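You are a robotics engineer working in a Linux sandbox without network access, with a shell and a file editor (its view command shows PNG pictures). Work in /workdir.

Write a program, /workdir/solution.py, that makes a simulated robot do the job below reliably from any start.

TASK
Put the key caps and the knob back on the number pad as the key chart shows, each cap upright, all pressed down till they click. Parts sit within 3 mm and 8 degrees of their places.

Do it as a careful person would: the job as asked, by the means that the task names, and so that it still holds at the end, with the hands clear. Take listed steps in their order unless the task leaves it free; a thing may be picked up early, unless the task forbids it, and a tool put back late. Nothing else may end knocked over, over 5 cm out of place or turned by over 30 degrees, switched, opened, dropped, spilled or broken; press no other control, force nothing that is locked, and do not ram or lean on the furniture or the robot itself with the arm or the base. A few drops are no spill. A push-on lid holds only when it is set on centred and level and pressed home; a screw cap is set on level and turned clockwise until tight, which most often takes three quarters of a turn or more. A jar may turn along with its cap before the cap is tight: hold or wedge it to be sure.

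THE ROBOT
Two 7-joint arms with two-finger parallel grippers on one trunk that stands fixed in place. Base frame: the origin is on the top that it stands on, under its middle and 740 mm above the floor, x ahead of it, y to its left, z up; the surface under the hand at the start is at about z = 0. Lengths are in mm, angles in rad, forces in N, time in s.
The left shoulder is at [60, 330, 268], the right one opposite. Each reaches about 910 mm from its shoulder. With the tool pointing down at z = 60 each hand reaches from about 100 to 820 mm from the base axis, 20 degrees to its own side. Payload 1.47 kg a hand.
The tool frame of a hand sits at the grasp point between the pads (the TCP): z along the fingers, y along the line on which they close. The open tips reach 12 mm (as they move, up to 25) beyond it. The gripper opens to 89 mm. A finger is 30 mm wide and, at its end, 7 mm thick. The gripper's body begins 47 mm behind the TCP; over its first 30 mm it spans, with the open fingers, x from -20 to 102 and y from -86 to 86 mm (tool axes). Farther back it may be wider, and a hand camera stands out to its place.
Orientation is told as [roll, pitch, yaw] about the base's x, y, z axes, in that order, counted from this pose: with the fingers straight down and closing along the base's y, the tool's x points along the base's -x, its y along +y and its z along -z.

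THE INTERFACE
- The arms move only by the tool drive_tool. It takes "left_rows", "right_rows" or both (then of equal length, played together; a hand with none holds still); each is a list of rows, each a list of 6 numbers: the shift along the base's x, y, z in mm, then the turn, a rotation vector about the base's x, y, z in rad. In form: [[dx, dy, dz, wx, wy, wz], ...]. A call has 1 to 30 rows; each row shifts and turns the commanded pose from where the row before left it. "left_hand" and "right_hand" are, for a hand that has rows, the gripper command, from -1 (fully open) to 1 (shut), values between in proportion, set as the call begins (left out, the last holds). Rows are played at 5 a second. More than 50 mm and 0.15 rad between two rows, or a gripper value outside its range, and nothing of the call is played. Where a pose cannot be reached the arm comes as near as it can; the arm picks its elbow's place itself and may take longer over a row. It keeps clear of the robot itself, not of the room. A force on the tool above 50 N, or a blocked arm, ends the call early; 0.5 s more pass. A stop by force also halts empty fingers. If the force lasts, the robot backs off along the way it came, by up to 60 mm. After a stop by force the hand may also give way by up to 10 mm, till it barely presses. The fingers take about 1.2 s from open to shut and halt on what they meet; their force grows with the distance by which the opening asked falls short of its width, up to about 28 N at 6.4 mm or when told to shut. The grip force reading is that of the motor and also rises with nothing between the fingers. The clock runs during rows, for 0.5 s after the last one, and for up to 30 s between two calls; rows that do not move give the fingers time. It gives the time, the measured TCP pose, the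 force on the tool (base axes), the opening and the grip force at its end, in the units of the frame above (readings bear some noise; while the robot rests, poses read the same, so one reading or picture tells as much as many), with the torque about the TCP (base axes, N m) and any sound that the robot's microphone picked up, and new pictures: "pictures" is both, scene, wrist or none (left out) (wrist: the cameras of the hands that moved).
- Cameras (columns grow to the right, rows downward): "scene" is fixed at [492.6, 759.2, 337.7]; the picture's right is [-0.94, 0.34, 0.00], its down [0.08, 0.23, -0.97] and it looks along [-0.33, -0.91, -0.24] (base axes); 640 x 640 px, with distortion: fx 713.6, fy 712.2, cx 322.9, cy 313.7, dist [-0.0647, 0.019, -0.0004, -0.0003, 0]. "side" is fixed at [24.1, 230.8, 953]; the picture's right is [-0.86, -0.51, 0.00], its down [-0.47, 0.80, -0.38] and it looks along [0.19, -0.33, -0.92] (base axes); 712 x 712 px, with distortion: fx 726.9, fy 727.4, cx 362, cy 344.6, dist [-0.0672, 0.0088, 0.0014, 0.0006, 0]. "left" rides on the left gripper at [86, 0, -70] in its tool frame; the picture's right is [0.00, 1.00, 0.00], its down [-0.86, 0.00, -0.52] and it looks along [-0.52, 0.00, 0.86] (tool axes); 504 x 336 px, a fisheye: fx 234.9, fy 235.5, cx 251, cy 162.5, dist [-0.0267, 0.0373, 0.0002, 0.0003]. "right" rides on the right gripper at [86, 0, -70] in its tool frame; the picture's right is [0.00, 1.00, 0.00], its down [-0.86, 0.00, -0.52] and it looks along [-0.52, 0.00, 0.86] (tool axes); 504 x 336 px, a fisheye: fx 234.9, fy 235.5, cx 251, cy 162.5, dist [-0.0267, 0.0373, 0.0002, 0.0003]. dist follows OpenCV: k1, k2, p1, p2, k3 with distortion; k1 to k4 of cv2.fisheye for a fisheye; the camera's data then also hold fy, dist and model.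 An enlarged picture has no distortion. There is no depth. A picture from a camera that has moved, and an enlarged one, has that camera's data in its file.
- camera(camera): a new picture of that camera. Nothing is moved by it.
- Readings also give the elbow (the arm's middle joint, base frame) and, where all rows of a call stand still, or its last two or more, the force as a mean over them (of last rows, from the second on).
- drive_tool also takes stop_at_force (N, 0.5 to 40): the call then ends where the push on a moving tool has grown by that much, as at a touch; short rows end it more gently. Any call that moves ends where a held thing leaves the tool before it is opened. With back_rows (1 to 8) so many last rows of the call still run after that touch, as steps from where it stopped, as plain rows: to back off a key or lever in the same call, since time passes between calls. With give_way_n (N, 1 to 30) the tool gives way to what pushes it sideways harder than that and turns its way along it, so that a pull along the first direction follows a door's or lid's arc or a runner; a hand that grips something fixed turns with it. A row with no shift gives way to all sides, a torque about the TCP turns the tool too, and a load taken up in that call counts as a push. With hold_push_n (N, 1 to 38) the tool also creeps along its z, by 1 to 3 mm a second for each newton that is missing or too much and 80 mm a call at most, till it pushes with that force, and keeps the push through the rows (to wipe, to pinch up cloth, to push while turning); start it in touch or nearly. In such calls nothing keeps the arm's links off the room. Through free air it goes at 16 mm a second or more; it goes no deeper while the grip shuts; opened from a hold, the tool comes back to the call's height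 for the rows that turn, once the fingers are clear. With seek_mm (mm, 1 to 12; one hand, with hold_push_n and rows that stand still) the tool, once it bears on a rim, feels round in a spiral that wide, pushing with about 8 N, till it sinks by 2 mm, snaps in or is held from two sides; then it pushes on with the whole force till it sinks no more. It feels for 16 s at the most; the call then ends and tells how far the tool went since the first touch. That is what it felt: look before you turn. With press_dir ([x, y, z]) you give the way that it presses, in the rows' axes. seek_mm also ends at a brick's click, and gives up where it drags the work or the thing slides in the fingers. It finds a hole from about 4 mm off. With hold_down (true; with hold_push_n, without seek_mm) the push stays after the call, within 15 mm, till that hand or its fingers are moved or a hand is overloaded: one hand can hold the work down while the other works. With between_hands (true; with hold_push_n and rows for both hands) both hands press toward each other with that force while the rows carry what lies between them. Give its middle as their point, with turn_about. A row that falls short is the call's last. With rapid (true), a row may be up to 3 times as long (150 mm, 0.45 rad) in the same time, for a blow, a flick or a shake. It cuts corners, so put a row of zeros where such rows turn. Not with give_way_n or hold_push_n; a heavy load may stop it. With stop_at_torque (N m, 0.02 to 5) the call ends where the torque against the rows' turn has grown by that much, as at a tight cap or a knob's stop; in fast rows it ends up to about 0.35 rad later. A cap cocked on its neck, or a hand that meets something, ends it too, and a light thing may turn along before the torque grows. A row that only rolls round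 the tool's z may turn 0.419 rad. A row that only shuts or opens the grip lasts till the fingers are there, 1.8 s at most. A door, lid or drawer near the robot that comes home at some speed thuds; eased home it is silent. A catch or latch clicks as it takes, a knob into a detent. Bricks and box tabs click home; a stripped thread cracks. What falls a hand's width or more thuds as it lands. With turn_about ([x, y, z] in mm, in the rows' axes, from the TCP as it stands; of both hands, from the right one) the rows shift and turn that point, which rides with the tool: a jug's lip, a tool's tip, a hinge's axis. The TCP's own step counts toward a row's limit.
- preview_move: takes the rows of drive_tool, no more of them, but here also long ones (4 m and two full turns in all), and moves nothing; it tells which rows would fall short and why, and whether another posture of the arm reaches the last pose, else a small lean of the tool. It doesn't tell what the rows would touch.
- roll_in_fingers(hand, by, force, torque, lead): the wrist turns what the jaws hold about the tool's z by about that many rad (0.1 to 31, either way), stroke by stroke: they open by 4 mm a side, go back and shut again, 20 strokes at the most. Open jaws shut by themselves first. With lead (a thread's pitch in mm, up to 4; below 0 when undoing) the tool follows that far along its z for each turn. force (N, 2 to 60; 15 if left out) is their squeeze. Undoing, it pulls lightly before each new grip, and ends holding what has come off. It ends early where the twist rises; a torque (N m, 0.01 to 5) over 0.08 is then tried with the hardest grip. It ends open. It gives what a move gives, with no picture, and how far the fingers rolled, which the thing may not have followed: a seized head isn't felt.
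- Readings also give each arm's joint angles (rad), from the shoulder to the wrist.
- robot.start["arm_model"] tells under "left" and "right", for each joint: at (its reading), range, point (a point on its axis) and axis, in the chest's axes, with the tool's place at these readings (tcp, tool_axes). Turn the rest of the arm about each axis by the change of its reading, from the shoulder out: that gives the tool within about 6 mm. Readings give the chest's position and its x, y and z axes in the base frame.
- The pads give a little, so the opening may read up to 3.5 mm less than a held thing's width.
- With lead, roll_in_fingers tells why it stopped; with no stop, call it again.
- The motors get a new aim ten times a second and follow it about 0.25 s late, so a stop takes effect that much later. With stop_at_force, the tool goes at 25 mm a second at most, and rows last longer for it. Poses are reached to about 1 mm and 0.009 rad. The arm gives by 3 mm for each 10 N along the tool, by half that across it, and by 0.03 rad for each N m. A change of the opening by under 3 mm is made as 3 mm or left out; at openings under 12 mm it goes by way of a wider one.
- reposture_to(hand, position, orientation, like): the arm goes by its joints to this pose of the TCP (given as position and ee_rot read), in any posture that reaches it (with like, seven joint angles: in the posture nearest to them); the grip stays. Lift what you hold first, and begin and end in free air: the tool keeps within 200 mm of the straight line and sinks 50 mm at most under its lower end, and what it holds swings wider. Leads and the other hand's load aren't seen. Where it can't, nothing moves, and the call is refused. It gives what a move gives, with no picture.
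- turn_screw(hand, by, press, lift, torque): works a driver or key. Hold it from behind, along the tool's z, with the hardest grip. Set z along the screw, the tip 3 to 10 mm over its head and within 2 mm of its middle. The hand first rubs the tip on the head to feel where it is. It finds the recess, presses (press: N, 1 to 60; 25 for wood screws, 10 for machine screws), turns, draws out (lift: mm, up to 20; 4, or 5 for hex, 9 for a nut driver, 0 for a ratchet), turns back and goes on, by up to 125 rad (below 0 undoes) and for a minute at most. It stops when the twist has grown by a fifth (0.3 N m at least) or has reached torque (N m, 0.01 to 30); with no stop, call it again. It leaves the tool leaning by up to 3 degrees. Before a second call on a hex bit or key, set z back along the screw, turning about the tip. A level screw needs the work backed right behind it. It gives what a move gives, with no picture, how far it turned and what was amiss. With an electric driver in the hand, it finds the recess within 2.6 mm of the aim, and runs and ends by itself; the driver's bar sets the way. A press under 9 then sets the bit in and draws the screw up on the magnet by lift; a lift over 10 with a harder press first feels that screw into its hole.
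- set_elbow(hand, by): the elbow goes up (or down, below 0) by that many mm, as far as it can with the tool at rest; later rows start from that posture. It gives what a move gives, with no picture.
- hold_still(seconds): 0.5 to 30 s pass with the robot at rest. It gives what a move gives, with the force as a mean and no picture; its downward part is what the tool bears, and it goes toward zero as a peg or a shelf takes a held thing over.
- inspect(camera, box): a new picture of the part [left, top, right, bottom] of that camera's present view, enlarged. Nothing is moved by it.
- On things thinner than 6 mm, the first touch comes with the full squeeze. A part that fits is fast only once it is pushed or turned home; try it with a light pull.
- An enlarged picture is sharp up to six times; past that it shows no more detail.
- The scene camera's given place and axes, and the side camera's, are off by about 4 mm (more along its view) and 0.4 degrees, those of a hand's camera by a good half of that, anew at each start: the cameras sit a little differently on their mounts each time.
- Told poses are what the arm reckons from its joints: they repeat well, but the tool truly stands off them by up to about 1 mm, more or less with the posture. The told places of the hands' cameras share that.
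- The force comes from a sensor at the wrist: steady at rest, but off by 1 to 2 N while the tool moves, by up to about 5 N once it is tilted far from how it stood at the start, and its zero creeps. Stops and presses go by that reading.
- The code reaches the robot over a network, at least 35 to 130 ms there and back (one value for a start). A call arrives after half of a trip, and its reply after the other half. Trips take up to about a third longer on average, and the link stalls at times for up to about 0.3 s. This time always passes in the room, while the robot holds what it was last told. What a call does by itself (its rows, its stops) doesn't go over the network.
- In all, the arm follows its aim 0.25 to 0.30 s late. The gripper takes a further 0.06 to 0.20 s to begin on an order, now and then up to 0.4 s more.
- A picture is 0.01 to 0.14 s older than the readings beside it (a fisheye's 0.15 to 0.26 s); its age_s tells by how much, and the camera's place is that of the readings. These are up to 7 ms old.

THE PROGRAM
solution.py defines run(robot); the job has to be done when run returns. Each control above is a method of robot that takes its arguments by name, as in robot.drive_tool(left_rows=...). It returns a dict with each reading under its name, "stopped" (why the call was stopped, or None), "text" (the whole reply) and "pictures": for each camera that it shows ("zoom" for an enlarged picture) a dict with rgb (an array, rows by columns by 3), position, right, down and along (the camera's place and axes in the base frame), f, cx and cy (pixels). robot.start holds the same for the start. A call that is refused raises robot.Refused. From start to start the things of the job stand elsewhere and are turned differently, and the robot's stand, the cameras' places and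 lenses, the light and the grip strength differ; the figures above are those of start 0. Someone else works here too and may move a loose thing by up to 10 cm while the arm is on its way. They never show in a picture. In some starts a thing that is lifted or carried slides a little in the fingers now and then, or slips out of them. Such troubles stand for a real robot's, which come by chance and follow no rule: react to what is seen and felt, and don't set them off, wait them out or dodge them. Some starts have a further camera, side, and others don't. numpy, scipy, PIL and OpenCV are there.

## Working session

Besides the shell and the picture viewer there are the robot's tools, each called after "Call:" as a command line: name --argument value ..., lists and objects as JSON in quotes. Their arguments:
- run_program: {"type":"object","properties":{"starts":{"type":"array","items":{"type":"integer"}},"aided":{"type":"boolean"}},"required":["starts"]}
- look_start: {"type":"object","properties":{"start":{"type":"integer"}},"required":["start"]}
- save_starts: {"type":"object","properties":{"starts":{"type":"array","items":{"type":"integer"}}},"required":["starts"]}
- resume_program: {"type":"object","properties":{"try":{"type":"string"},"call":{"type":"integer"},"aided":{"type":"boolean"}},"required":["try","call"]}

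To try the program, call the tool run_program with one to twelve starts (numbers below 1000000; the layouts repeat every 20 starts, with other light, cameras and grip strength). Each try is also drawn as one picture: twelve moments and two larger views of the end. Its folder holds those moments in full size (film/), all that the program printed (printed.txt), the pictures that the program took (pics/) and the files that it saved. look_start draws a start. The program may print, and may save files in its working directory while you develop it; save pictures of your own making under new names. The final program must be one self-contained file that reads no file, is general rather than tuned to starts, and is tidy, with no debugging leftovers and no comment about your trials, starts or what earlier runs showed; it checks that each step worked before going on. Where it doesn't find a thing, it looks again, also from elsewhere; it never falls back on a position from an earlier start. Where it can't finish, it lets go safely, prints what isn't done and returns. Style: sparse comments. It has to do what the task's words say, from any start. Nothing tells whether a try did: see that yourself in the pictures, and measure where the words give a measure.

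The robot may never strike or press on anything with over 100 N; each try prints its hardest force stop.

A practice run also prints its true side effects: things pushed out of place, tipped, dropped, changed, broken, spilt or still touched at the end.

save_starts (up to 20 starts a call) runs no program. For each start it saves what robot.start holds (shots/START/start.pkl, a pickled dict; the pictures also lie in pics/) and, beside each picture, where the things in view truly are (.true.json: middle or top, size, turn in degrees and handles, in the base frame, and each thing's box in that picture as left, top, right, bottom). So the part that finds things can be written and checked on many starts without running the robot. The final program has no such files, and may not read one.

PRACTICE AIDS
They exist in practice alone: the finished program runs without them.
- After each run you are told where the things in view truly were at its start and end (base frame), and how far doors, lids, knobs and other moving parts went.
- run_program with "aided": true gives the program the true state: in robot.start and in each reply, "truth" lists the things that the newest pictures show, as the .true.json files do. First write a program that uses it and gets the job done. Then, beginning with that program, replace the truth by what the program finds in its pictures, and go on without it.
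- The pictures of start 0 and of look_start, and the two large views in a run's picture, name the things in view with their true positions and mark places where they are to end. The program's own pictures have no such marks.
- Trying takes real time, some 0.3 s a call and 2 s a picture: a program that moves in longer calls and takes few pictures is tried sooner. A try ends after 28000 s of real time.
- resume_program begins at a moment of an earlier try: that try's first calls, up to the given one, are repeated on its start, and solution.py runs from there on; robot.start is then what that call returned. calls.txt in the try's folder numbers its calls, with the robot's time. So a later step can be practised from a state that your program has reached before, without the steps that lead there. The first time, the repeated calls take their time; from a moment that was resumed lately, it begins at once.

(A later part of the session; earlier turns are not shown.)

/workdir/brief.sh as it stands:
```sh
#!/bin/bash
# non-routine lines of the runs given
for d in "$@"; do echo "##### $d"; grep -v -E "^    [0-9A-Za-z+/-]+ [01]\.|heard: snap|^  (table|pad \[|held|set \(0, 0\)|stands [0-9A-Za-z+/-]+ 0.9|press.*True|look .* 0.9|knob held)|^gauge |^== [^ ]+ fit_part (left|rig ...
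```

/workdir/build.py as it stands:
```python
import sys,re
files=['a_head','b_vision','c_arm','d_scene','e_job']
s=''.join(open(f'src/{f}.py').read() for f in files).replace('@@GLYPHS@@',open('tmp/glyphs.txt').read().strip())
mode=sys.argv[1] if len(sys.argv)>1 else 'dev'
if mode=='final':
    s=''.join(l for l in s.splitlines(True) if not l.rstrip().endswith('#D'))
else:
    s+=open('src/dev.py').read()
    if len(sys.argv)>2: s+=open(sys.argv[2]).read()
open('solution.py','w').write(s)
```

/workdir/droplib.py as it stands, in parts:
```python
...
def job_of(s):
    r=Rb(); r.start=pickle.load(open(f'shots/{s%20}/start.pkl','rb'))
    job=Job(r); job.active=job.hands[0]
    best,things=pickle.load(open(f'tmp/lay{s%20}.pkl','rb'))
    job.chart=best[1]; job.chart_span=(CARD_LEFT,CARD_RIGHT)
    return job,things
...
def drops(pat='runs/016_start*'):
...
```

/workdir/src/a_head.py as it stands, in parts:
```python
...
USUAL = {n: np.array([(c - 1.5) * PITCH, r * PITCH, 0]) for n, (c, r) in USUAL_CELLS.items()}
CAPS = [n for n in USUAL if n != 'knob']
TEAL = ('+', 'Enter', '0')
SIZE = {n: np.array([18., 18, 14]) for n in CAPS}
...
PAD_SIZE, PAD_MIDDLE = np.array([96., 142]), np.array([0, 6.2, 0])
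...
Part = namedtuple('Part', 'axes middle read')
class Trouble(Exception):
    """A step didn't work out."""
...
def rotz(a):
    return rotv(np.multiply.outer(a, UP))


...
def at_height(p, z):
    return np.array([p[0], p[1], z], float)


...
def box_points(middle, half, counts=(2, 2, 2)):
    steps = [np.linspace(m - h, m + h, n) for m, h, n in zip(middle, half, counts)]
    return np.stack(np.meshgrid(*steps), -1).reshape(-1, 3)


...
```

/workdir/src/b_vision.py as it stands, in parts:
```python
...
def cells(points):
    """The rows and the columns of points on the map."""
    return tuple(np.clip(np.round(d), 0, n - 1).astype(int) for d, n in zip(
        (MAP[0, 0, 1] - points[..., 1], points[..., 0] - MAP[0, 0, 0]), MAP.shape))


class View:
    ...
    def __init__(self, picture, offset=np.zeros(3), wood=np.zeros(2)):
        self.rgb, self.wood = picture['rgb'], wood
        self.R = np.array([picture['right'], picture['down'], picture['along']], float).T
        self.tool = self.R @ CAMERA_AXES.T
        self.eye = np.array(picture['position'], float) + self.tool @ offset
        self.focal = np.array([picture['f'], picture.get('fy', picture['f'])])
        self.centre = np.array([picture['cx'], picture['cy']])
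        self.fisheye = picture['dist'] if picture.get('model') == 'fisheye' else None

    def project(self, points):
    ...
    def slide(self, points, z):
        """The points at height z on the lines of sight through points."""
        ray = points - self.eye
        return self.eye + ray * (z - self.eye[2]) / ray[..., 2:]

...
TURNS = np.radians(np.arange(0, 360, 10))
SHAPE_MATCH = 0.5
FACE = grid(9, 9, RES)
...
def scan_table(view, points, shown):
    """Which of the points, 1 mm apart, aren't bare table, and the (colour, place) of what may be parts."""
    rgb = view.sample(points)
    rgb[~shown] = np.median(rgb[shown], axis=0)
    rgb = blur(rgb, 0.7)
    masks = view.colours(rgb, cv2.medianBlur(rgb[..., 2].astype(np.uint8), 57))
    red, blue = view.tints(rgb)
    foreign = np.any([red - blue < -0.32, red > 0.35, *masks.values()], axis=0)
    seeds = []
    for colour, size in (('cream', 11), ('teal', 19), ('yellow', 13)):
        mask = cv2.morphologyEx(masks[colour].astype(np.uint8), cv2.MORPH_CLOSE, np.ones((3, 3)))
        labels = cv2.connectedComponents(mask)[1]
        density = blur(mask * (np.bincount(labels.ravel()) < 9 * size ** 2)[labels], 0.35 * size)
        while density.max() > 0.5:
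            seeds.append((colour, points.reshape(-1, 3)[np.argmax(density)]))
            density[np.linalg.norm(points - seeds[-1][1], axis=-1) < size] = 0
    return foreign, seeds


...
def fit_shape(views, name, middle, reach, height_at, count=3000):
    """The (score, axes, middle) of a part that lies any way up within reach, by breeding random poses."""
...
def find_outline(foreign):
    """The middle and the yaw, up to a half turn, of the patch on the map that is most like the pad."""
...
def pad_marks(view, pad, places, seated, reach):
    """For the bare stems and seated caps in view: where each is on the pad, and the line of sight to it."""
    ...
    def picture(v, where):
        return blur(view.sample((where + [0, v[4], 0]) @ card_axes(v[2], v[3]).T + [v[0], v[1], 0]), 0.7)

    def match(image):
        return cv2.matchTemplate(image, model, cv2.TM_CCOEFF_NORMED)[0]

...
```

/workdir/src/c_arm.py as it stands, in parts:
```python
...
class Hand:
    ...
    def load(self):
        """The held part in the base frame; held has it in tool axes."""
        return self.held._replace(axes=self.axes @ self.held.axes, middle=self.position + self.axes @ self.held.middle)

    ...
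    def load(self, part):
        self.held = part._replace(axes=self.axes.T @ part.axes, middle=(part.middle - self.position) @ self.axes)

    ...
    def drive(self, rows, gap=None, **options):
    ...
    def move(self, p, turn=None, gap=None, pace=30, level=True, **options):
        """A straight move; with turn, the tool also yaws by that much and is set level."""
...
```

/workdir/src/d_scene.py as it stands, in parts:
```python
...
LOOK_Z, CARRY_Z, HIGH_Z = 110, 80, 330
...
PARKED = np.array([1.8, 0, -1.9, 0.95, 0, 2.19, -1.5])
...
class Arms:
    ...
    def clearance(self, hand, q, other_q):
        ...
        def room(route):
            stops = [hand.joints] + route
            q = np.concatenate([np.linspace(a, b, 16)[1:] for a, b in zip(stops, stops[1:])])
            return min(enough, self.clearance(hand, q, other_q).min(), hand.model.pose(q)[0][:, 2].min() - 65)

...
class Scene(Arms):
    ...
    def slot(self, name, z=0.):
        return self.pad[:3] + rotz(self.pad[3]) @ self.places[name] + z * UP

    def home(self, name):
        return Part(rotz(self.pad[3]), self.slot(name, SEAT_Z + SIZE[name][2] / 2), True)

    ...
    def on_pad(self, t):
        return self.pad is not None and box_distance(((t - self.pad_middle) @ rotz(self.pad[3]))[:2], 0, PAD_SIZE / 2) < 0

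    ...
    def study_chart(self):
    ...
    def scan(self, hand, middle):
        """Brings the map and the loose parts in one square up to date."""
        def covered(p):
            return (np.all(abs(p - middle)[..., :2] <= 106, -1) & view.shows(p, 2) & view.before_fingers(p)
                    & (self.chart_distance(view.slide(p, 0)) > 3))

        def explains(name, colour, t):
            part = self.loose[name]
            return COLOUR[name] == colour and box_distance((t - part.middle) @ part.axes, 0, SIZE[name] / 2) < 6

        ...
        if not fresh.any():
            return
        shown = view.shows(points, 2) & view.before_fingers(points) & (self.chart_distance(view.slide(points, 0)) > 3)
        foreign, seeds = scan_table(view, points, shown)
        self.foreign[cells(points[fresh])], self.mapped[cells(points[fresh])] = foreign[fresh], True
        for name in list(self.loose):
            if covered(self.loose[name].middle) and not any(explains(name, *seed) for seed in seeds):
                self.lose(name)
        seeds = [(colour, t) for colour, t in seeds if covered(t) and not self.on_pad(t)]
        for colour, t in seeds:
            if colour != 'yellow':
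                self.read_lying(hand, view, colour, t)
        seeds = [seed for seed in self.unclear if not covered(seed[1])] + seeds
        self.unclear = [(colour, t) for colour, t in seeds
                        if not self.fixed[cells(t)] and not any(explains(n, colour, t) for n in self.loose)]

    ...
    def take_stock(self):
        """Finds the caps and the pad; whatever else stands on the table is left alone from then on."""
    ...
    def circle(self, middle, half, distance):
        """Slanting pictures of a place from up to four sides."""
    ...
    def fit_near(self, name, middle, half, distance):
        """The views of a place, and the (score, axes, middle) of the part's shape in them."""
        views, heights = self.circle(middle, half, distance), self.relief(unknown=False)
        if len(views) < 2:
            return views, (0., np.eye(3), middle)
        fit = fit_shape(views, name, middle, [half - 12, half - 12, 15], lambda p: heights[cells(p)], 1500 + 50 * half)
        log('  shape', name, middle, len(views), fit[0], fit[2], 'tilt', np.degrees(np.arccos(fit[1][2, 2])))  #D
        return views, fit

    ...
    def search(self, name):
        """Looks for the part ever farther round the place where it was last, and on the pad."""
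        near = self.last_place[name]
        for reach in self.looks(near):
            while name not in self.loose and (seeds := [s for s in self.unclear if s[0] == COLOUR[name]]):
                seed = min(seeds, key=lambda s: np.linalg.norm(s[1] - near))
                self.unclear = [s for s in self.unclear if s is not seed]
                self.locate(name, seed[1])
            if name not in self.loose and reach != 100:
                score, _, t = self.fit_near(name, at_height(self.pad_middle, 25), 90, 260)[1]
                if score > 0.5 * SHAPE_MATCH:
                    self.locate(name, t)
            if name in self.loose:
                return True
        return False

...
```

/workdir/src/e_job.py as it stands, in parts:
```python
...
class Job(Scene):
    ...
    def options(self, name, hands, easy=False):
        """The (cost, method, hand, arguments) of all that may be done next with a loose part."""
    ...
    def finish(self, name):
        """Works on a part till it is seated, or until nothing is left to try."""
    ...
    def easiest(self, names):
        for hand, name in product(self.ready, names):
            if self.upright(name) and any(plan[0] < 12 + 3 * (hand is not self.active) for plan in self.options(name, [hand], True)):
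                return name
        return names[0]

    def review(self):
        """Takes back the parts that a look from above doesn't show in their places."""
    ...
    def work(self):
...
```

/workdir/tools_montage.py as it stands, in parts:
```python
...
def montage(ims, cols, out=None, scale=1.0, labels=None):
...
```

View /workdir/tmp/m.png

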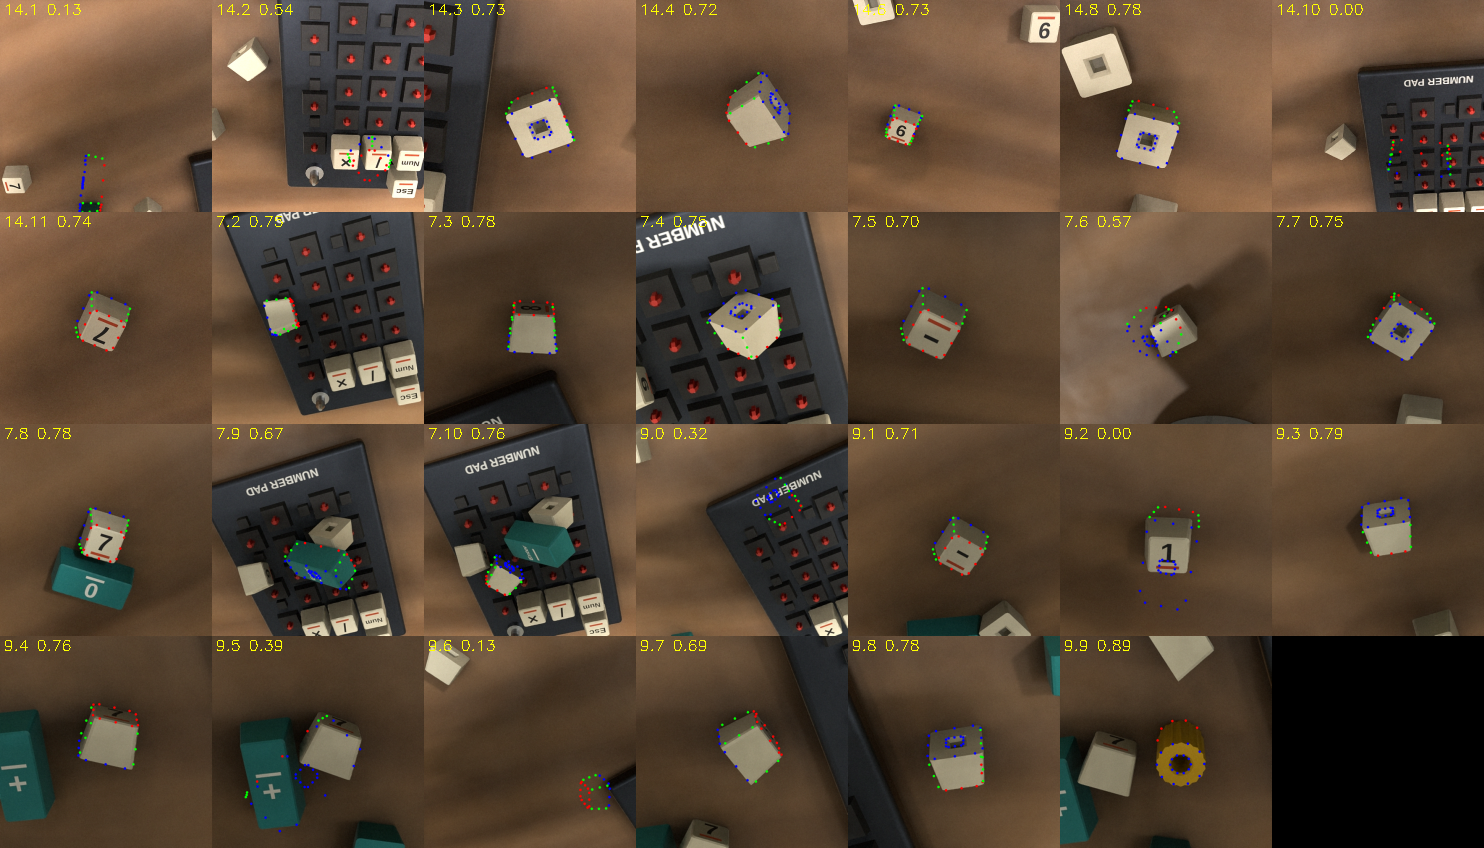

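```bash
cd /workdir && python3 - <<'E'
s=open('src/b_vision.py').read()
s=s.replace("SHAPE_MATCH = 0.5","SHAPE_MATCH = 0.58")
open('src/b_vision.py','w').write(s)
s=open('src/d_scene.py').read()
s=s.replace("""        fit = fit_shape(views, name""","""        # Seated caps that are plainly seen are blanked out, so as not to be taken for it.
        for view in views:
            for cap in self.seated.intersection(pad_marks(view, self.pad, self.places, self.seated, 3)):
                axes, centre, _ = self.home(cap)
                top = view.project(box_points([0, 0, 7], (SIZE[cap] / 2 - 1) * [1, 1, 0]) @ axes.T + centre)
                cv2.fillConvexPoly(view.rgb, cv2.convexHull(top.astype(np.int32)), (30, 30, 30))
        fit = fit_shape(views, name""")
s=s.replace("if score > 0.5 * SHAPE_MATCH:","if score > 0.7 * SHAPE_MATCH:")
open('src/d_scene.py','w').write(s)
s=open('src/b_vision.py').read()
s=s.replace("self.rgb, self.wood = picture['rgb'], wood","self.rgb, self.wood = np.array(picture['rgb'], order='C'), wood")
open('src/b_vision.py','w').write(s)
E
python3 build.py
cat > tmp/t7.py <<'E'
from droplib import *
import time,sys
maps=[];labs=[]
for r in RUNS:
    s=int(r.split('start')[1]); job,things=job_of(s); t0=time.time()
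    files=sorted(glob.glob(r+'/pics/*_zoom.png'))[1:13]
    done=set()
    for f in files:
        v=load(f)
        if v.eye[2]<350: break
        c=v.slide(v.eye+v.R[:,2]*100+ (v.R[:,:2]@((np.array([252,252])-v.centre)/v.focal))*100,14)
        m=np.array([110+200*np.clip(np.round((c[0]-110)/200),0,2),100+200*np.round((c[1]-100)/200),14])
        side=0 if m[1]>-200 else 1
        calls=open(r+'/calls.txt').read().splitlines(); k=int(os.path.basename(f)[:3])
        line=[l for l in calls if re.match(r'\s*0*%d\b'%k,l)]
        hand=job.hands[1 if line and 'right' in line[0] else 0]
        v.wood=hand.wood; hand.zoom=lambda p,v=v:v
        job.scan(hand,m)
    o=find_outline(job.foreign)
    pad=[t for t in things.values() if t['name']=='number pad'][0]
    print(r,len(job.loose),[n for n in CAPS if n not in job.loose],[(c[0],*t[:2].astype(int).tolist()) for c,t in job.unclear],'pad',pad['centre'],pad['yaw'],None if o is None else (o[0][:2]-pad['centre'][:2],round((np.degrees(o[1])-pad['yaw']+90)%180-90,1)),'wall',job.room[0,1],round(time.time()-t0))
    im=np.zeros(job.foreign.shape+(3,),np.uint8); im[job.mapped]=60; im[job.foreign]=255
    for n,p in job.loose.items():
        a,b=cells(p.middle); cv2.circle(im,(int(b),int(a)),14,(0,255,0),2)
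    for c,t in job.unclear:
        a,b=cells(t); cv2.circle(im,(int(b),int(a)),12,{'c':(0,0,255),'t':(255,255,0),'y':(0,255,255)}[c[0]],3)
    maps.append(im[130:970,90:720]); labs.append(r[5:])
montage(maps,4,'tmp/m.png',0.6,labs)
E
head -12 runs/014_start1/calls.txt | cut -c1-200; (echo "import glob; RUNS=sorted(glob.glob('runs/01[46]*'))"; cat tmp/t7.py) | python3 -
```

```text
1 3.1 s reposture_to
2 9.3 s reposture_to
3 9.4 s camera
4 11.2 s inspect
5 14.0 s reposture_to
6 14.2 s inspect
7 14.6 s inspect
8 15.6 s inspect
9 18.5 s reposture_to
10 18.6 s inspect
11 19.4 s inspect
12 21.2 s inspect
   weak Enter 0.897 [193.79 -51.24  14.  ]
outline 0.924 [304.  86.  14.] 1.32
runs/014_start1 17 ['Enter'] [('c', 290, 406), ('c', 279, 403), ('c', 14, 17), ('c', 5, 29), ('c', 349, 45), ('c', 242, 104), ('t', 199, -54), ('t', 182, -45), ('y', 489, -77)] pad [302.0, 87.0, 15.0] -104.0 (array([ 2., -1.]), np.float64(-0.4)) wall -490.0 8
   weak Del 0.921 [246.26 103.51  14.  ]
   weak Num 0.897 [205.48 -70.8   14.  ]
   weak Esc 0.871 [ 365.93 -104.77   14.  ]
   weak Num 0.906 [205.46 -69.35  14.  ]
   weak Enter 0.838 [ 423.89 -138.52   14.  ]
   weak Enter 0.843 [ 423.77 -138.55   14.  ]
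   weak + 0.785 [ 419.  -240.4   14. ]
   weak + 0.821 [ 418.79 -239.87   14.  ]
outline 0.906 [312. -14.  14.] 1.72
runs/014_start2 15 ['Esc', '+', 'Enter'] [('c', 278, 368), ('c', 371, 367), ('c', 267, 370), ('c', 289, 368), ('c', 269, 359), ('c', 347, 369), ('c', 284, 378), ('c', 251, 371), ('c', 252, 360), ('c', 283, 358), ('c', 5, 28), ('c', 14, 17), ('c', 366, -104), ('c', 369, -34), ('c', 249, -21), ('c', 247, -10), ('c', 250, -32), ('t', 414, -136), ('t', 433, -141), ('t', 411, -244), ('t', 428, -235)] pad [313.0, -14.0, 15.0] -82.0 (array([-1.,  0.]), np.float64(0.5)) wall -588.0 14
   weak - 0.756 [259.79 296.96  14.  ]
   weak - 0.756 [259.72 296.96  14.  ]
   weak + 0.92 [ 270.51 -286.95   14.  ]
   weak Enter 0.888 [ 430.98 -255.21   14.  ]
outline 0.916 [356.   6.  14.] 1.4
runs/014_start3 17 ['Enter'] [('c', 365, 309), ('c', 278, 370), ('c', 279, 307), ('c', 376, 309), ('c', 267, 372), ('c', 268, 305), ('c', 288, 375), ('c', 354, 311), ('c', 289, 302), ('c', 288, 364), ('c', 289, 313), ('c', 357, 300), ('c', 252, 305), ('c', 272, 316), ('c', 269, 361), ('c', 253, 316), ('c', 371, 319), ('c', 341, 300), ('c', 339, 311), ('c', 346, 371), ('c', 252, 363), ('c', 251, 374), ('c', 278, 381), ('c', 370, 299), ('c', 279, 296), ('c', 6, 36), ('c', 296, 22), ('c', 6, -35), ('c', 403, -32), ('c', 614, -206), ('c', 603, -206), ('c', 592, -206), ('c', 581, -206), ('c', 404, -32), ('y', 442, -155), ('t', 428, -256)] pad [355.0, 4.0, 15.0] -101.0 (array([1., 2.]), np.float64(1.2)) wall -590.0 16
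   weak Enter 0.9 [ 334.78 -279.26   14.  ]
outline 0.924 [272. -14.  14.] 1.68
runs/014_start4 18 [] [('c', 277, 372), ('c', 288, 372), ('c', 267, 367), ('c', 267, 378), ('c', 373, 368), ('c', 347, 372), ('c', 283, 382), ('c', 251, 364), ('c', 282, 362), ('c', 250, 375), ('c', 5, 32), ('c', 15, 21), ('c', 5, -29), ('c', 329, -36), ('y', 384, -10)] pad [272.0, -16.0, 15.0] -85.0 (array([0., 2.]), np.float64(1.3)) wall -592.0 11
   weak Del 0.897 [107.03 196.6   14.  ]
   weak / 0.927 [395.14 214.16  14.  ]
   weak Del 0.863 [108.29 196.1   14.  ]
   weak Num 0.852 [159.59  95.64  14.  ]
   weak 2 0.904 [153.72 168.04  14.  ]
   weak Esc 0.876 [400.46  55.58  14.  ]
   weak 1 0.896 [319.49 191.25  14.  ]
   weak 7 0.876 [164.86 -25.15  14.  ]
   weak - 0.922 [349.61 -73.68  14.  ]
   weak 5 0.911 [233.49 -51.1   14.  ]
   weak Enter 0.839 [ 261.99 -149.29   14.  ]
   weak + 0.772 [ 366.33 -127.39   14.  ]
outline 0.921 [274.  92.  14.] 1.24
runs/014_start5 11 ['Esc', 'Num', '7', '1', 'Del', '+', 'Enter'] [('c', 238, 406), ('c', 228, 401), ('c', 217, 402), ('c', 109, 196), ('c', 160, 96), ('c', 15, 19), ('c', 400, 56), ('c', 319, 191), ('c', 315, 45), ('c', 218, 120), ('c', 214, 109), ('c', 165, -25), ('t', 269, -148), ('t', 370, -125), ('t', 250, -148), ('t', 352, -132), ('y', 388, -75)] pad [274.0, 91.0, 15.0] -110.0 (array([0., 1.]), np.float64(1.0)) wall -486.0 12
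   weak + 0.895 [ 334.81 -286.34   14.  ]
   weak Enter 0.867 [ 440.47 -236.53   14.  ]
outline 0.922 [300.   4.  14.] 1.48
runs/014_start6 16 ['+', 'Enter'] [('c', 278, 368), ('c', 371, 366), ('c', 267, 369), ('c', 289, 367), ('c', 269, 358), ('c', 347, 369), ('c', 285, 378), ('c', 250, 372), ('c', 251, 361), ('c', 280, 357), ('c', 274, 379), ('c', 260, 378), ('c', 12, 19), ('c', 238, 13), ('c', 614, 151), ('c', 603, 150), ('c', 592, 149), ('c', 581, 148), ('c', 570, 147), ('c', 353, -27), ('c', 237, 0), ('y', 439, -150), ('t', 331, -289), ('t', 435, -238), ('t', 454, -236)] pad [302.0, 6.0, 15.0] -95.0 (array([-2., -2.]), np.float64(-0.2)) wall -588.0 12
   weak Del 0.918 [229.24 123.8   14.  ]
   weak Num 0.905 [143.77 -67.86  14.  ]
   weak Enter 0.841 [ 147.91 -194.34   14.  ]
   weak Esc 0.908 [ 291.25 -144.89   14.  ]
   weak Enter 0.838 [ 149.63 -194.43   14.  ]
   weak - 0.917 [ 273.5  -214.76   14.  ]
   weak + 0.802 [ 376.76 -233.13   14.  ]
outline 0.921 [288. -22.  14.] 1.44
runs/016_start12 16 ['+', 'Enter'] [('c', 198, 313), ('c', 198, 302), ('c', 197, 375), ('c', 199, 363), ('c', 222, 370), ('c', 233, 370), ('c', 212, 375), ('c', 213, 363), ('c', 236, 309), ('c', 235, 298), ('c', 294, 371), ('c', 228, 380), ('c', 227, 360), ('c', 239, 380), ('c', 208, 317), ('t', 216, 307), ('c', 422, 392), ('c', 415, 359), ('c', 420, 369), ('c', 423, 381), ('c', 413, 399), ('c', 404, 357), ('c', 15, 25), ('c', 6, 36), ('c', 5, -28), ('t', 156, -191), ('c', 338, -57), ('c', 227, -11), ('c', 225, -23), ('y', 343, -124), ('t', 159, -196), ('t', 140, -198), ('t', 368, -235), ('t', 387, -234)] pad [289.0, -24.0, 15.0] -98.0 (array([-1.,  2.]), np.float64(0.5)) wall -598.0 18
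   weak Enter 0.914 [ 332.72 -211.05   14.  ]
outline 0.925 [328. -14.  14.] 1.44
runs/016_start14 18 [] [('c', 368, 310), ('c', 281, 373), ('c', 379, 311), ('c', 270, 375), ('c', 292, 372), ('c', 358, 315), ('c', 375, 370), ('c', 359, 303), ('c', 274, 364), ('c', 343, 311), ('c', 345, 300), ('c', 288, 383), ('c', 350, 374), ('c', 374, 321), ('c', 255, 365), ('c', 254, 377), ('c', 373, 300), ('c', 285, 362), ('c', 277, 384), ('c', 5, 35), ('c', 6, -34), ('c', 378, -48), ('y', 383, -175)] pad [325.0, -15.0, 15.0] -97.0 (array([3., 1.]), np.float64(-0.5)) wall -602.0 12
   weak Enter 0.864 [ 331.02 -277.06   14.  ]
   weak + 0.863 [ 370.75 -230.79   14.  ]
outline 0.921 [292.  -4.  14.] 1.12
runs/016_start17 16 ['+', 'Enter'] [('c', 348, 371), ('c', 376, 364), ('c', 13, 17), ('c', 5, 28), ('c', 330, -51), ('y', 402, -143), ('c', 614, -163), ('t', 326, -279), ('t', 375, -232), ('t', 356, -232), ('t', 344, -272)] pad [293.0, -4.0, 15.0] -115.0 (array([-1.,  0.]), np.float64(-0.8)) wall -586.0 10
   weak Esc 0.93 [ 405.72 -114.91   14.  ]
   weak Enter 0.861 [ 394.28 -237.37   14.  ]
   weak + 0.897 [ 460.15 -235.49   14.  ]
outline 0.916 [342. -22.  14.] 1.76
runs/016_start7 16 ['+', 'Enter'] [('c', 278, 366), ('c', 289, 367), ('c', 373, 365), ('c', 268, 371), ('c', 269, 359), ('c', 350, 367), ('c', 254, 359), ('c', 253, 370), ('c', 284, 377), ('c', 283, 356), ('c', 294, 357), ('c', 295, 377), ('c', 5, 26), ('c', 13, 16), ('c', 281, -32), ('c', 402, -37), ('c', 279, -21), ('c', 283, -43), ('y', 435, -186), ('t', 391, -238), ('t', 452, -236), ('t', 471, -239)] pad [344.0, -20.0, 15.0] -79.0 (array([-2., -2.]), np.float64(-0.2)) wall -592.0 16
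   weak Del 0.917 [170.25  67.37  14.  ]
   weak Esc 0.902 [374.38 -87.43  14.  ]
   weak Num 0.917 [ 259.75 -120.57   14.  ]
   weak + 0.796 [ 400.49 -281.42   14.  ]
   weak Enter 0.836 [ 389.76 -218.94   14.  ]
   weak + 0.84 [ 400.09 -281.47   14.  ]
outline 0.913 [334.   4.  14.] 1.48
runs/016_start8 16 ['+', 'Enter'] [('c', 374, 363), ('c', 348, 366), ('c', 5, 27), ('c', 12, 18), ('c', 272, 13), ('c', 506, 199), ('c', 385, -28), ('c', 271, 2), ('y', 336, -122), ('t', 396, -285), ('t', 392, -223), ('t', 375, -214), ('t', 405, -273)] pad [336.0, 6.0, 15.0] -95.0 (array([-2., -2.]), np.float64(-0.2)) wall -586.0 12
   weak + 0.894 [ 410.26 -132.31   14.  ]
   weak Enter 0.866 [ 384.08 -251.32   14.  ]
outline 0.915 [342. -20.  14.] 1.84
runs/016_start9 16 ['+', 'Enter'] [('c', 280, 371), ('c', 269, 372), ('c', 372, 370), ('c', 290, 376), ('c', 290, 365), ('c', 269, 361), ('c', 349, 371), ('c', 252, 374), ('c', 253, 363), ('c', 280, 360), ('c', 280, 382), ('c', 262, 381), ('c', 5, 31), ('c', 16, 19), ('c', 5, -30), ('c', 280, -32), ('c', 283, -43), ('c', 402, -32), ('c', 277, -21), ('t', 403, -132), ('t', 422, -131), ('y', 428, -182), ('t', 382, -252)] pad [340.0, -22.0, 15.0] -75.0 (array([2., 2.]), np.float64(0.4)) wall -592.0 13
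```

View /workdir/tmp/m.png

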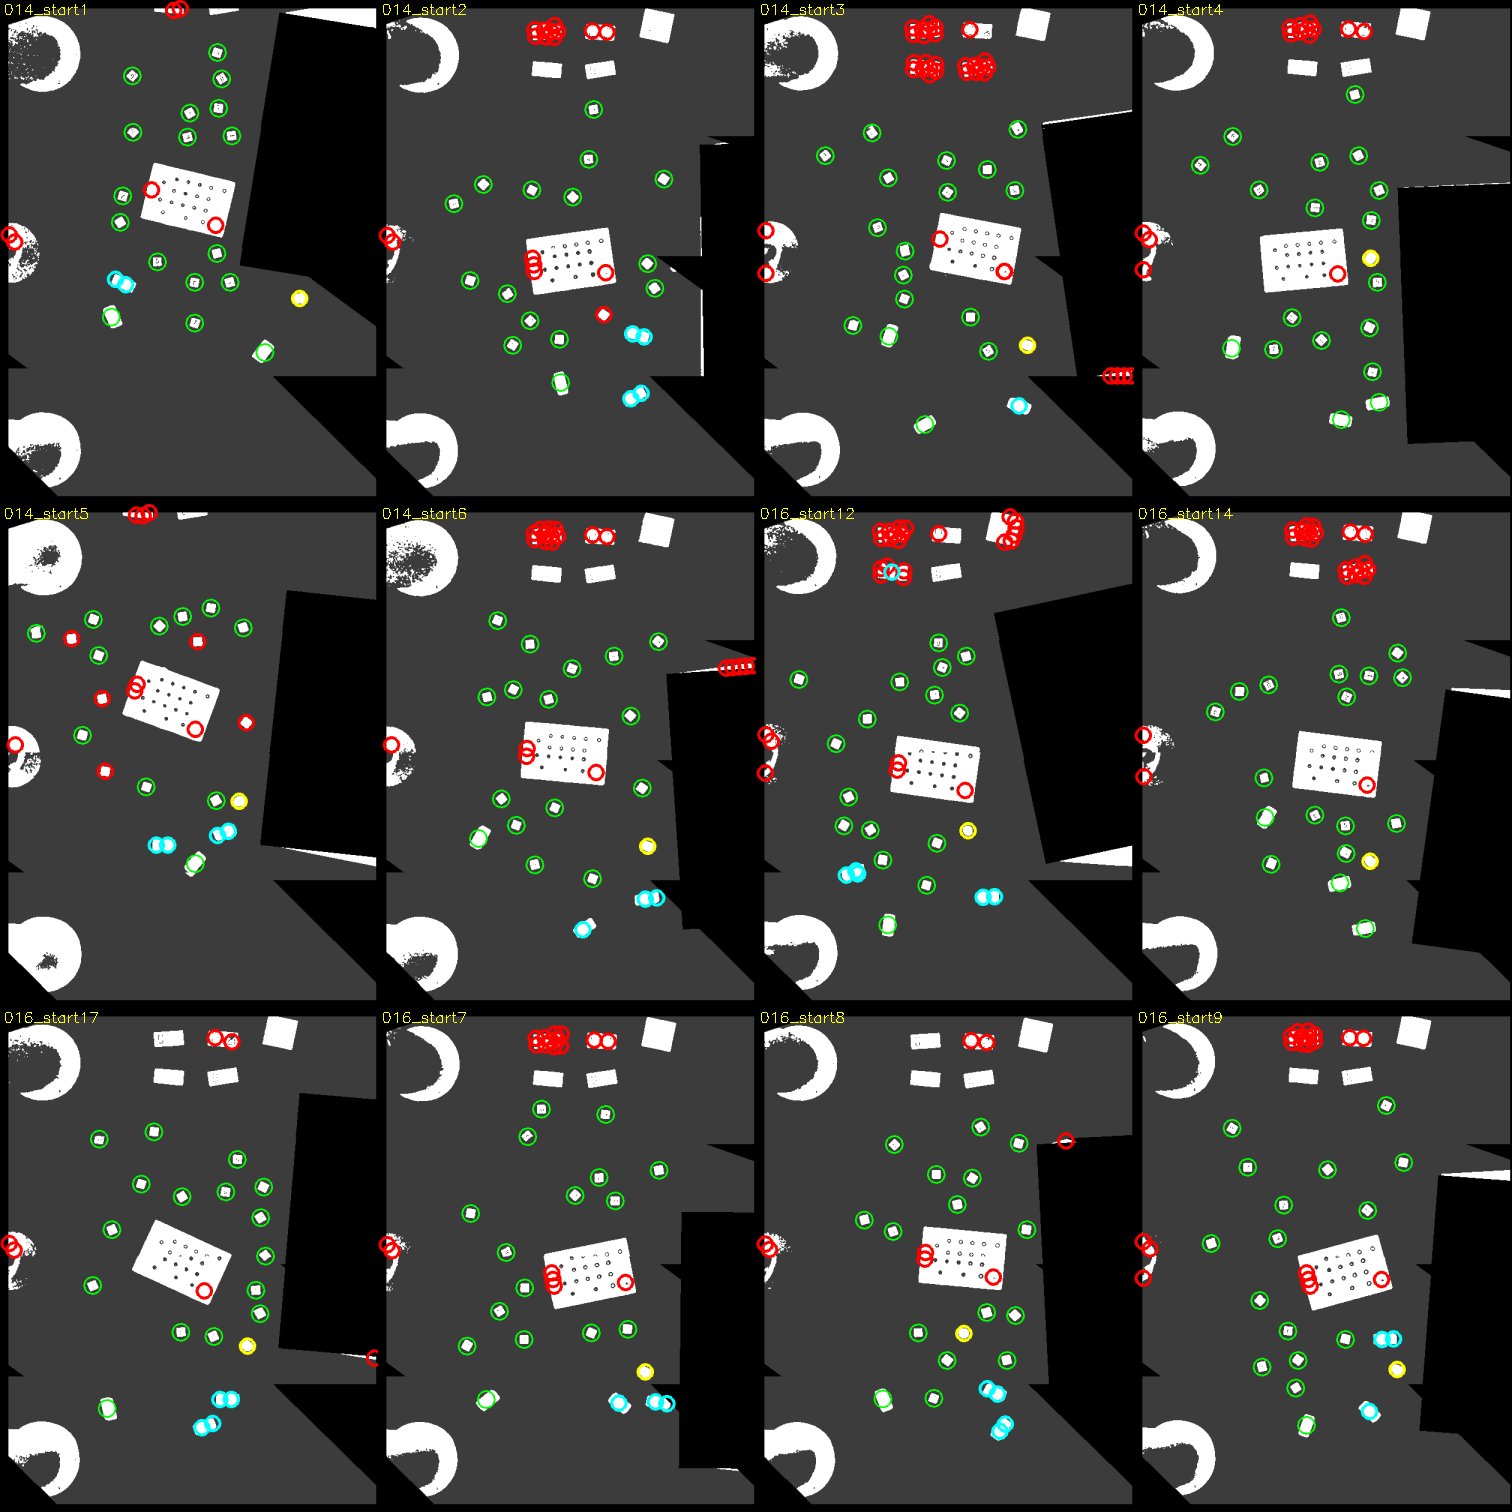

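```bash
cd /workdir && python3 - <<'E'
s=open('src/b_vision.py').read()
s=s.replace("(('cream', 11), ('teal', 19), ('yellow', 13))","(('cream', 13), ('teal', 19), ('yellow', 13))")
s=s.replace("cv2.MORPH_CLOSE, np.ones((3, 3)))\n        labels","cv2.MORPH_CLOSE, np.ones((size // 6 * 2 + 1,) * 2))\n        labels")
s=s.replace("< 9 * size ** 2)","< 7 * size ** 2)")
open('src/b_vision.py','w').write(s)
s=open('src/d_scene.py').read()
s=s.replace("if covered(t) and not self.on_pad(t)]","if covered(t) and not self.on_pad(t) and not self.fixed[cells(t)]]")
s=s.replace("""        self.unclear = [(colour, t) for colour, t in seeds
                        if not self.fixed[cells(t)] and not any(explains(n, colour, t) for n in self.loose)]""","""        self.unclear = [seed for seed in seeds if not any(explains(name, *seed) for name in self.loose)]""")
open('src/d_scene.py','w').write(s)
E
python3 build.py
(echo "import glob; RUNS=['runs/014_start2','runs/014_start5','runs/016_start12','runs/016_start8']"; cat tmp/t7.py) | python3 - | cut -c1-420
cat > tmp/t8.py <<'E'
from droplib import *
import time
for s in range(20):
    job,things=job_of(s)
    small=[n for n in CAPS if n not in TEAL]
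    for t in things.values():
        c=np.array(t['centre']); yaw=np.radians(t['yaw'])
        if t['name']=='number pad': job.pad=np.r_[at_height(c,0)-rotz(yaw)@PAD_MIDDLE,yaw]
        elif t['name']=='volume knob': job.loose['knob']=Part(np.eye(3),c,True)
        elif t['name']=='long key cap': job.loose['+']=Part(rotz(yaw),c,True)
        elif t['name']=='key cap': job.loose[small.pop(0)]=Part(rotz(yaw),c,True)
    out=[];t0=time.time()
    for n in job.loose:
        c=[p[0] for p in job.options(n,job.hands,True)]
        if min(c,default=99)>15:
            out.append(f"{n}@{job.loose[n].middle[:2].astype(int)}:"+','.join(f"{p[1].__name__[0]}{p[2].side[0]}{p[0]:.0f}" for p in job.options(n,job.hands)))
    print(s,'wall',job.room[0,1],'park',job.clearance(job.hands[1],PARKED[None],PARKED).round(),' '.join(out),round(time.time()-t0,1))
E
python3 - < tmp/t8.py
```

```text
   weak Del 0.921 [246.26 103.51  14.  ]
   weak Num 0.897 [205.48 -70.8   14.  ]
   weak Esc 0.871 [ 365.93 -104.77   14.  ]
   weak Num 0.906 [205.46 -69.35  14.  ]
   weak Enter 0.843 [ 423.77 -138.55   14.  ]
   weak + 0.821 [ 418.79 -239.87   14.  ]
outline 0.906 [312. -14.  14.] 1.72
runs/014_start2 15 ['Esc', '+', 'Enter'] [('c', 366, 305), ('c', 278, 368), ('c', 264, 305), ('c', 277, 304), ('c', 371, 367), ('c', 378, 310), ('c', 289, 299), ('c', 266, 363), ('c', 355, 298), ('c', 251, 304), ('c', 291, 368), ('c', 354, 311), ('c', 267, 376), ('c', 342, 297), ('c', 288, 312), ('c', 377, 297), ('c', 347, 369), ('c', 252, 370), ('c', 341, 310), ('c', 257, 316), ('c', 254, 357), ('c', 270, 293), ('c'
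   weak Del 0.897 [107.03 196.6   14.  ]
   weak / 0.927 [395.14 214.16  14.  ]
   weak Del 0.863 [108.29 196.1   14.  ]
   weak Num 0.852 [159.59  95.64  14.  ]
   weak 2 0.904 [153.72 168.04  14.  ]
   weak Esc 0.876 [400.46  55.58  14.  ]
   weak 1 0.896 [319.49 191.25  14.  ]
   weak 7 0.876 [164.86 -25.15  14.  ]
   weak - 0.922 [349.61 -73.68  14.  ]
   weak 5 0.911 [233.49 -51.1   14.  ]
   weak Enter 0.839 [ 261.99 -149.29   14.  ]
   weak + 0.772 [ 366.33 -127.39   14.  ]
outline 0.921 [274.  92.  14.] 1.24
runs/014_start5 11 ['Esc', 'Num', '7', '1', 'Del', '+', 'Enter'] [('c', 292, 403), ('c', 318, 400), ('c', 109, 196), ('c', 160, 96), ('c', 400, 56), ('c', 319, 191), ('c', 315, 45), ('c', 165, -25), ('t', 263, -148), ('t', 365, -127), ('y', 388, -75)] pad [274.0, 91.0, 15.0] -110.0 (array([0., 1.]), np.float64(1.0)) wall -486.0 8
   weak Del 0.918 [229.24 123.8   14.  ]
   weak Num 0.905 [143.77 -67.86  14.  ]
   weak Enter 0.841 [ 147.91 -194.34   14.  ]
   weak Esc 0.908 [ 291.25 -144.89   14.  ]
   weak Enter 0.838 [ 149.63 -194.43   14.  ]
   weak - 0.917 [ 273.5  -214.76   14.  ]
   weak + 0.802 [ 376.76 -233.13   14.  ]
outline 0.921 [288. -22.  14.] 1.44
runs/016_start12 16 ['+', 'Enter'] [('c', 198, 312), ('c', 198, 375), ('c', 199, 362), ('c', 199, 299), ('c', 312, 307), ('c', 223, 370), ('c', 236, 370), ('c', 325, 307), ('c', 301, 300), ('c', 211, 375), ('c', 300, 313), ('c', 212, 362), ('c', 236, 308), ('c', 288, 308), ('c', 294, 371), ('c', 289, 295), ('c', 320, 319), ('c', 231, 296), ('c', 231, 382), ('t', 216, 307), ('c', 422, 392), ('c', 415, 359), ('c', 421,
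   weak Del 0.917 [170.25  67.37  14.  ]
   weak Esc 0.902 [374.38 -87.43  14.  ]
   weak Num 0.917 [ 259.75 -120.57   14.  ]
   weak + 0.796 [ 400.49 -281.42   14.  ]
   weak Enter 0.836 [ 389.76 -218.94   14.  ]
outline 0.913 [334.   4.  14.] 1.48
runs/016_start8 16 ['+', 'Enter'] [('c', 367, 303), ('c', 266, 303), ('c', 279, 366), ('c', 279, 302), ('c', 253, 303), ('c', 379, 308), ('c', 372, 364), ('c', 267, 361), ('c', 291, 371), ('c', 356, 296), ('c', 291, 297), ('c', 355, 309), ('c', 268, 374), ('c', 290, 358), ('c', 342, 304), ('c', 290, 310), ('c', 378, 295), ('c', 348, 366), ('c', 253, 369), ('c', 344, 291), ('c', 255, 356), ('c', 258, 315), ('c', 272, 
0 wall -588.0 park [135.] 4@[76 69]:sl42,sr36 2@[109  12]:sl30,sr33 2.7
1 wall -490.0 park [36.] knob@[487 -78]:sl28,sr31 -@[371 -51]:fl15,fr67,sl30,sr36 2.7
2 wall -588.0 park [135.]  1.7
3 wall -590.0 park [137.]  1.8
4 wall -592.0 park [139.]  1.8
5 wall -486.0 park [33.] 4@[ 49 204]:fr21,sl66,sr36 2.3
6 wall -588.0 park [135.]  1.7
7 wall -592.0 park [139.]  1.7
8 wall -586.0 park [133.]  1.7
9 wall -592.0 park [138.]  1.7
10 wall -634.0 park [181.] 2@[120 -52]:fl19,fr40,sl24,sr28 2.4
11 wall -636.0 park [183.] +@[ 432 -310]:fr25,sl24,sr20 2.5
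12 wall -598.0 park [145.] 4@[ 61 124]:fl72,fr27,sl39,sr26 2@[124  17]:fl18,fr21,sl24,sr27 2.7
13 wall -642.0 park [189.]  1.7
14 wall -602.0 park [149.]  1.6
15 wall -538.0 park [85.]  1.7
16 wall -588.0 park [135.]  1.6
17 wall -586.0 park [133.]  1.6
18 wall -696.0 park [197.] 4@[114 -44]:fl21,fr35,sl24,sr39 2.1
19 wall -542.0 park [89.]  1.6
```

```bash
cd /workdir && cat > exp7.py <<'E'


import os, traceback
DROP = dict(chance=0.55, caps=6)


class Dropper(Job):
    def carry(self, hand, name, quarters):
        if self.dice.random() > DROP['chance'] / (1 + 2 * self.drops[name]):
            return super().carry(hand, name, quarters)
        self.drops[name] += 1
        hand.move(at_height(hand.position, CARRY_Z), pace=15)
        yaw = self.pad[3] + (int(quarters) + 1) * np.pi / 2
        end = at_height(self.slot(name), CARRY_Z)
        twist, share = hand.model.twist(hand.position, hand.yaw, end, yaw), self.dice.choice([0.3, 0.6, 0.8, 0.9, 1])
        step = (end - hand.position) * share
        hand.move(hand.position + step, twist * share, pace=25)
        pitch = self.dice.choice([0, 0.4, 0.8])
        if pitch: hand.drive(np.tile(np.r_[0, 0, 0, hand.axes[:, 1] * pitch] / 6, (6, 1)))
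        hand.held = None
        hand.drive(np.tile(np.r_[step / np.linalg.norm(step) * 8, 0, 0, 0], (3, 1)), hand.gap + 10)
        log('FORCED DROP', name, share, pitch)
        raise Trouble('forced drop')


def run(robot):
    job = Dropper(robot)
    job.dice, job.drops = np.random.default_rng(int(abs(robot.start['left_position'][0]) * 10 + robot.start['pictures']['left']['rgb'].sum()) % 100000), Counter()
    try:
        if DROP['caps'] >= 18:
            job.work()
        else:
            job.study_chart()
            job.take_stock()
            names = list(job.dice.permutation(CAPS)[:DROP['caps']].tolist())
            while names:
                name = job.easiest(names)
                names.remove(name)
                job.finish(name)
            job.finish('knob')
            job.review()
    except (Trouble, Fatal) as trouble:
        print('Stopped:', trouble, traceback.format_exc())
    print('Seated:', len(job.seated), 'not', [n for n in USUAL if n not in job.seated], 'drops', sum(job.drops.values()))
E
cat > src/dev.py <<'E'


np.set_printoptions(precision=2, suppress=True, linewidth=200)
def log(*a):
    with open('log.txt', 'a') as f:
        print(*[round(float(x), 3) if isinstance(x, (float, np.floating)) else x for x in a], file=f)
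E
sed -i 's#\$d/printed.txt#$(find $d -name log.txt) $d/printed.txt -h#; s/fit_part/fit/' brief.sh; python3 build.py dev exp7.py && python3 -c "import solution"; rm -f log.txt
```

```text
(no output)
```

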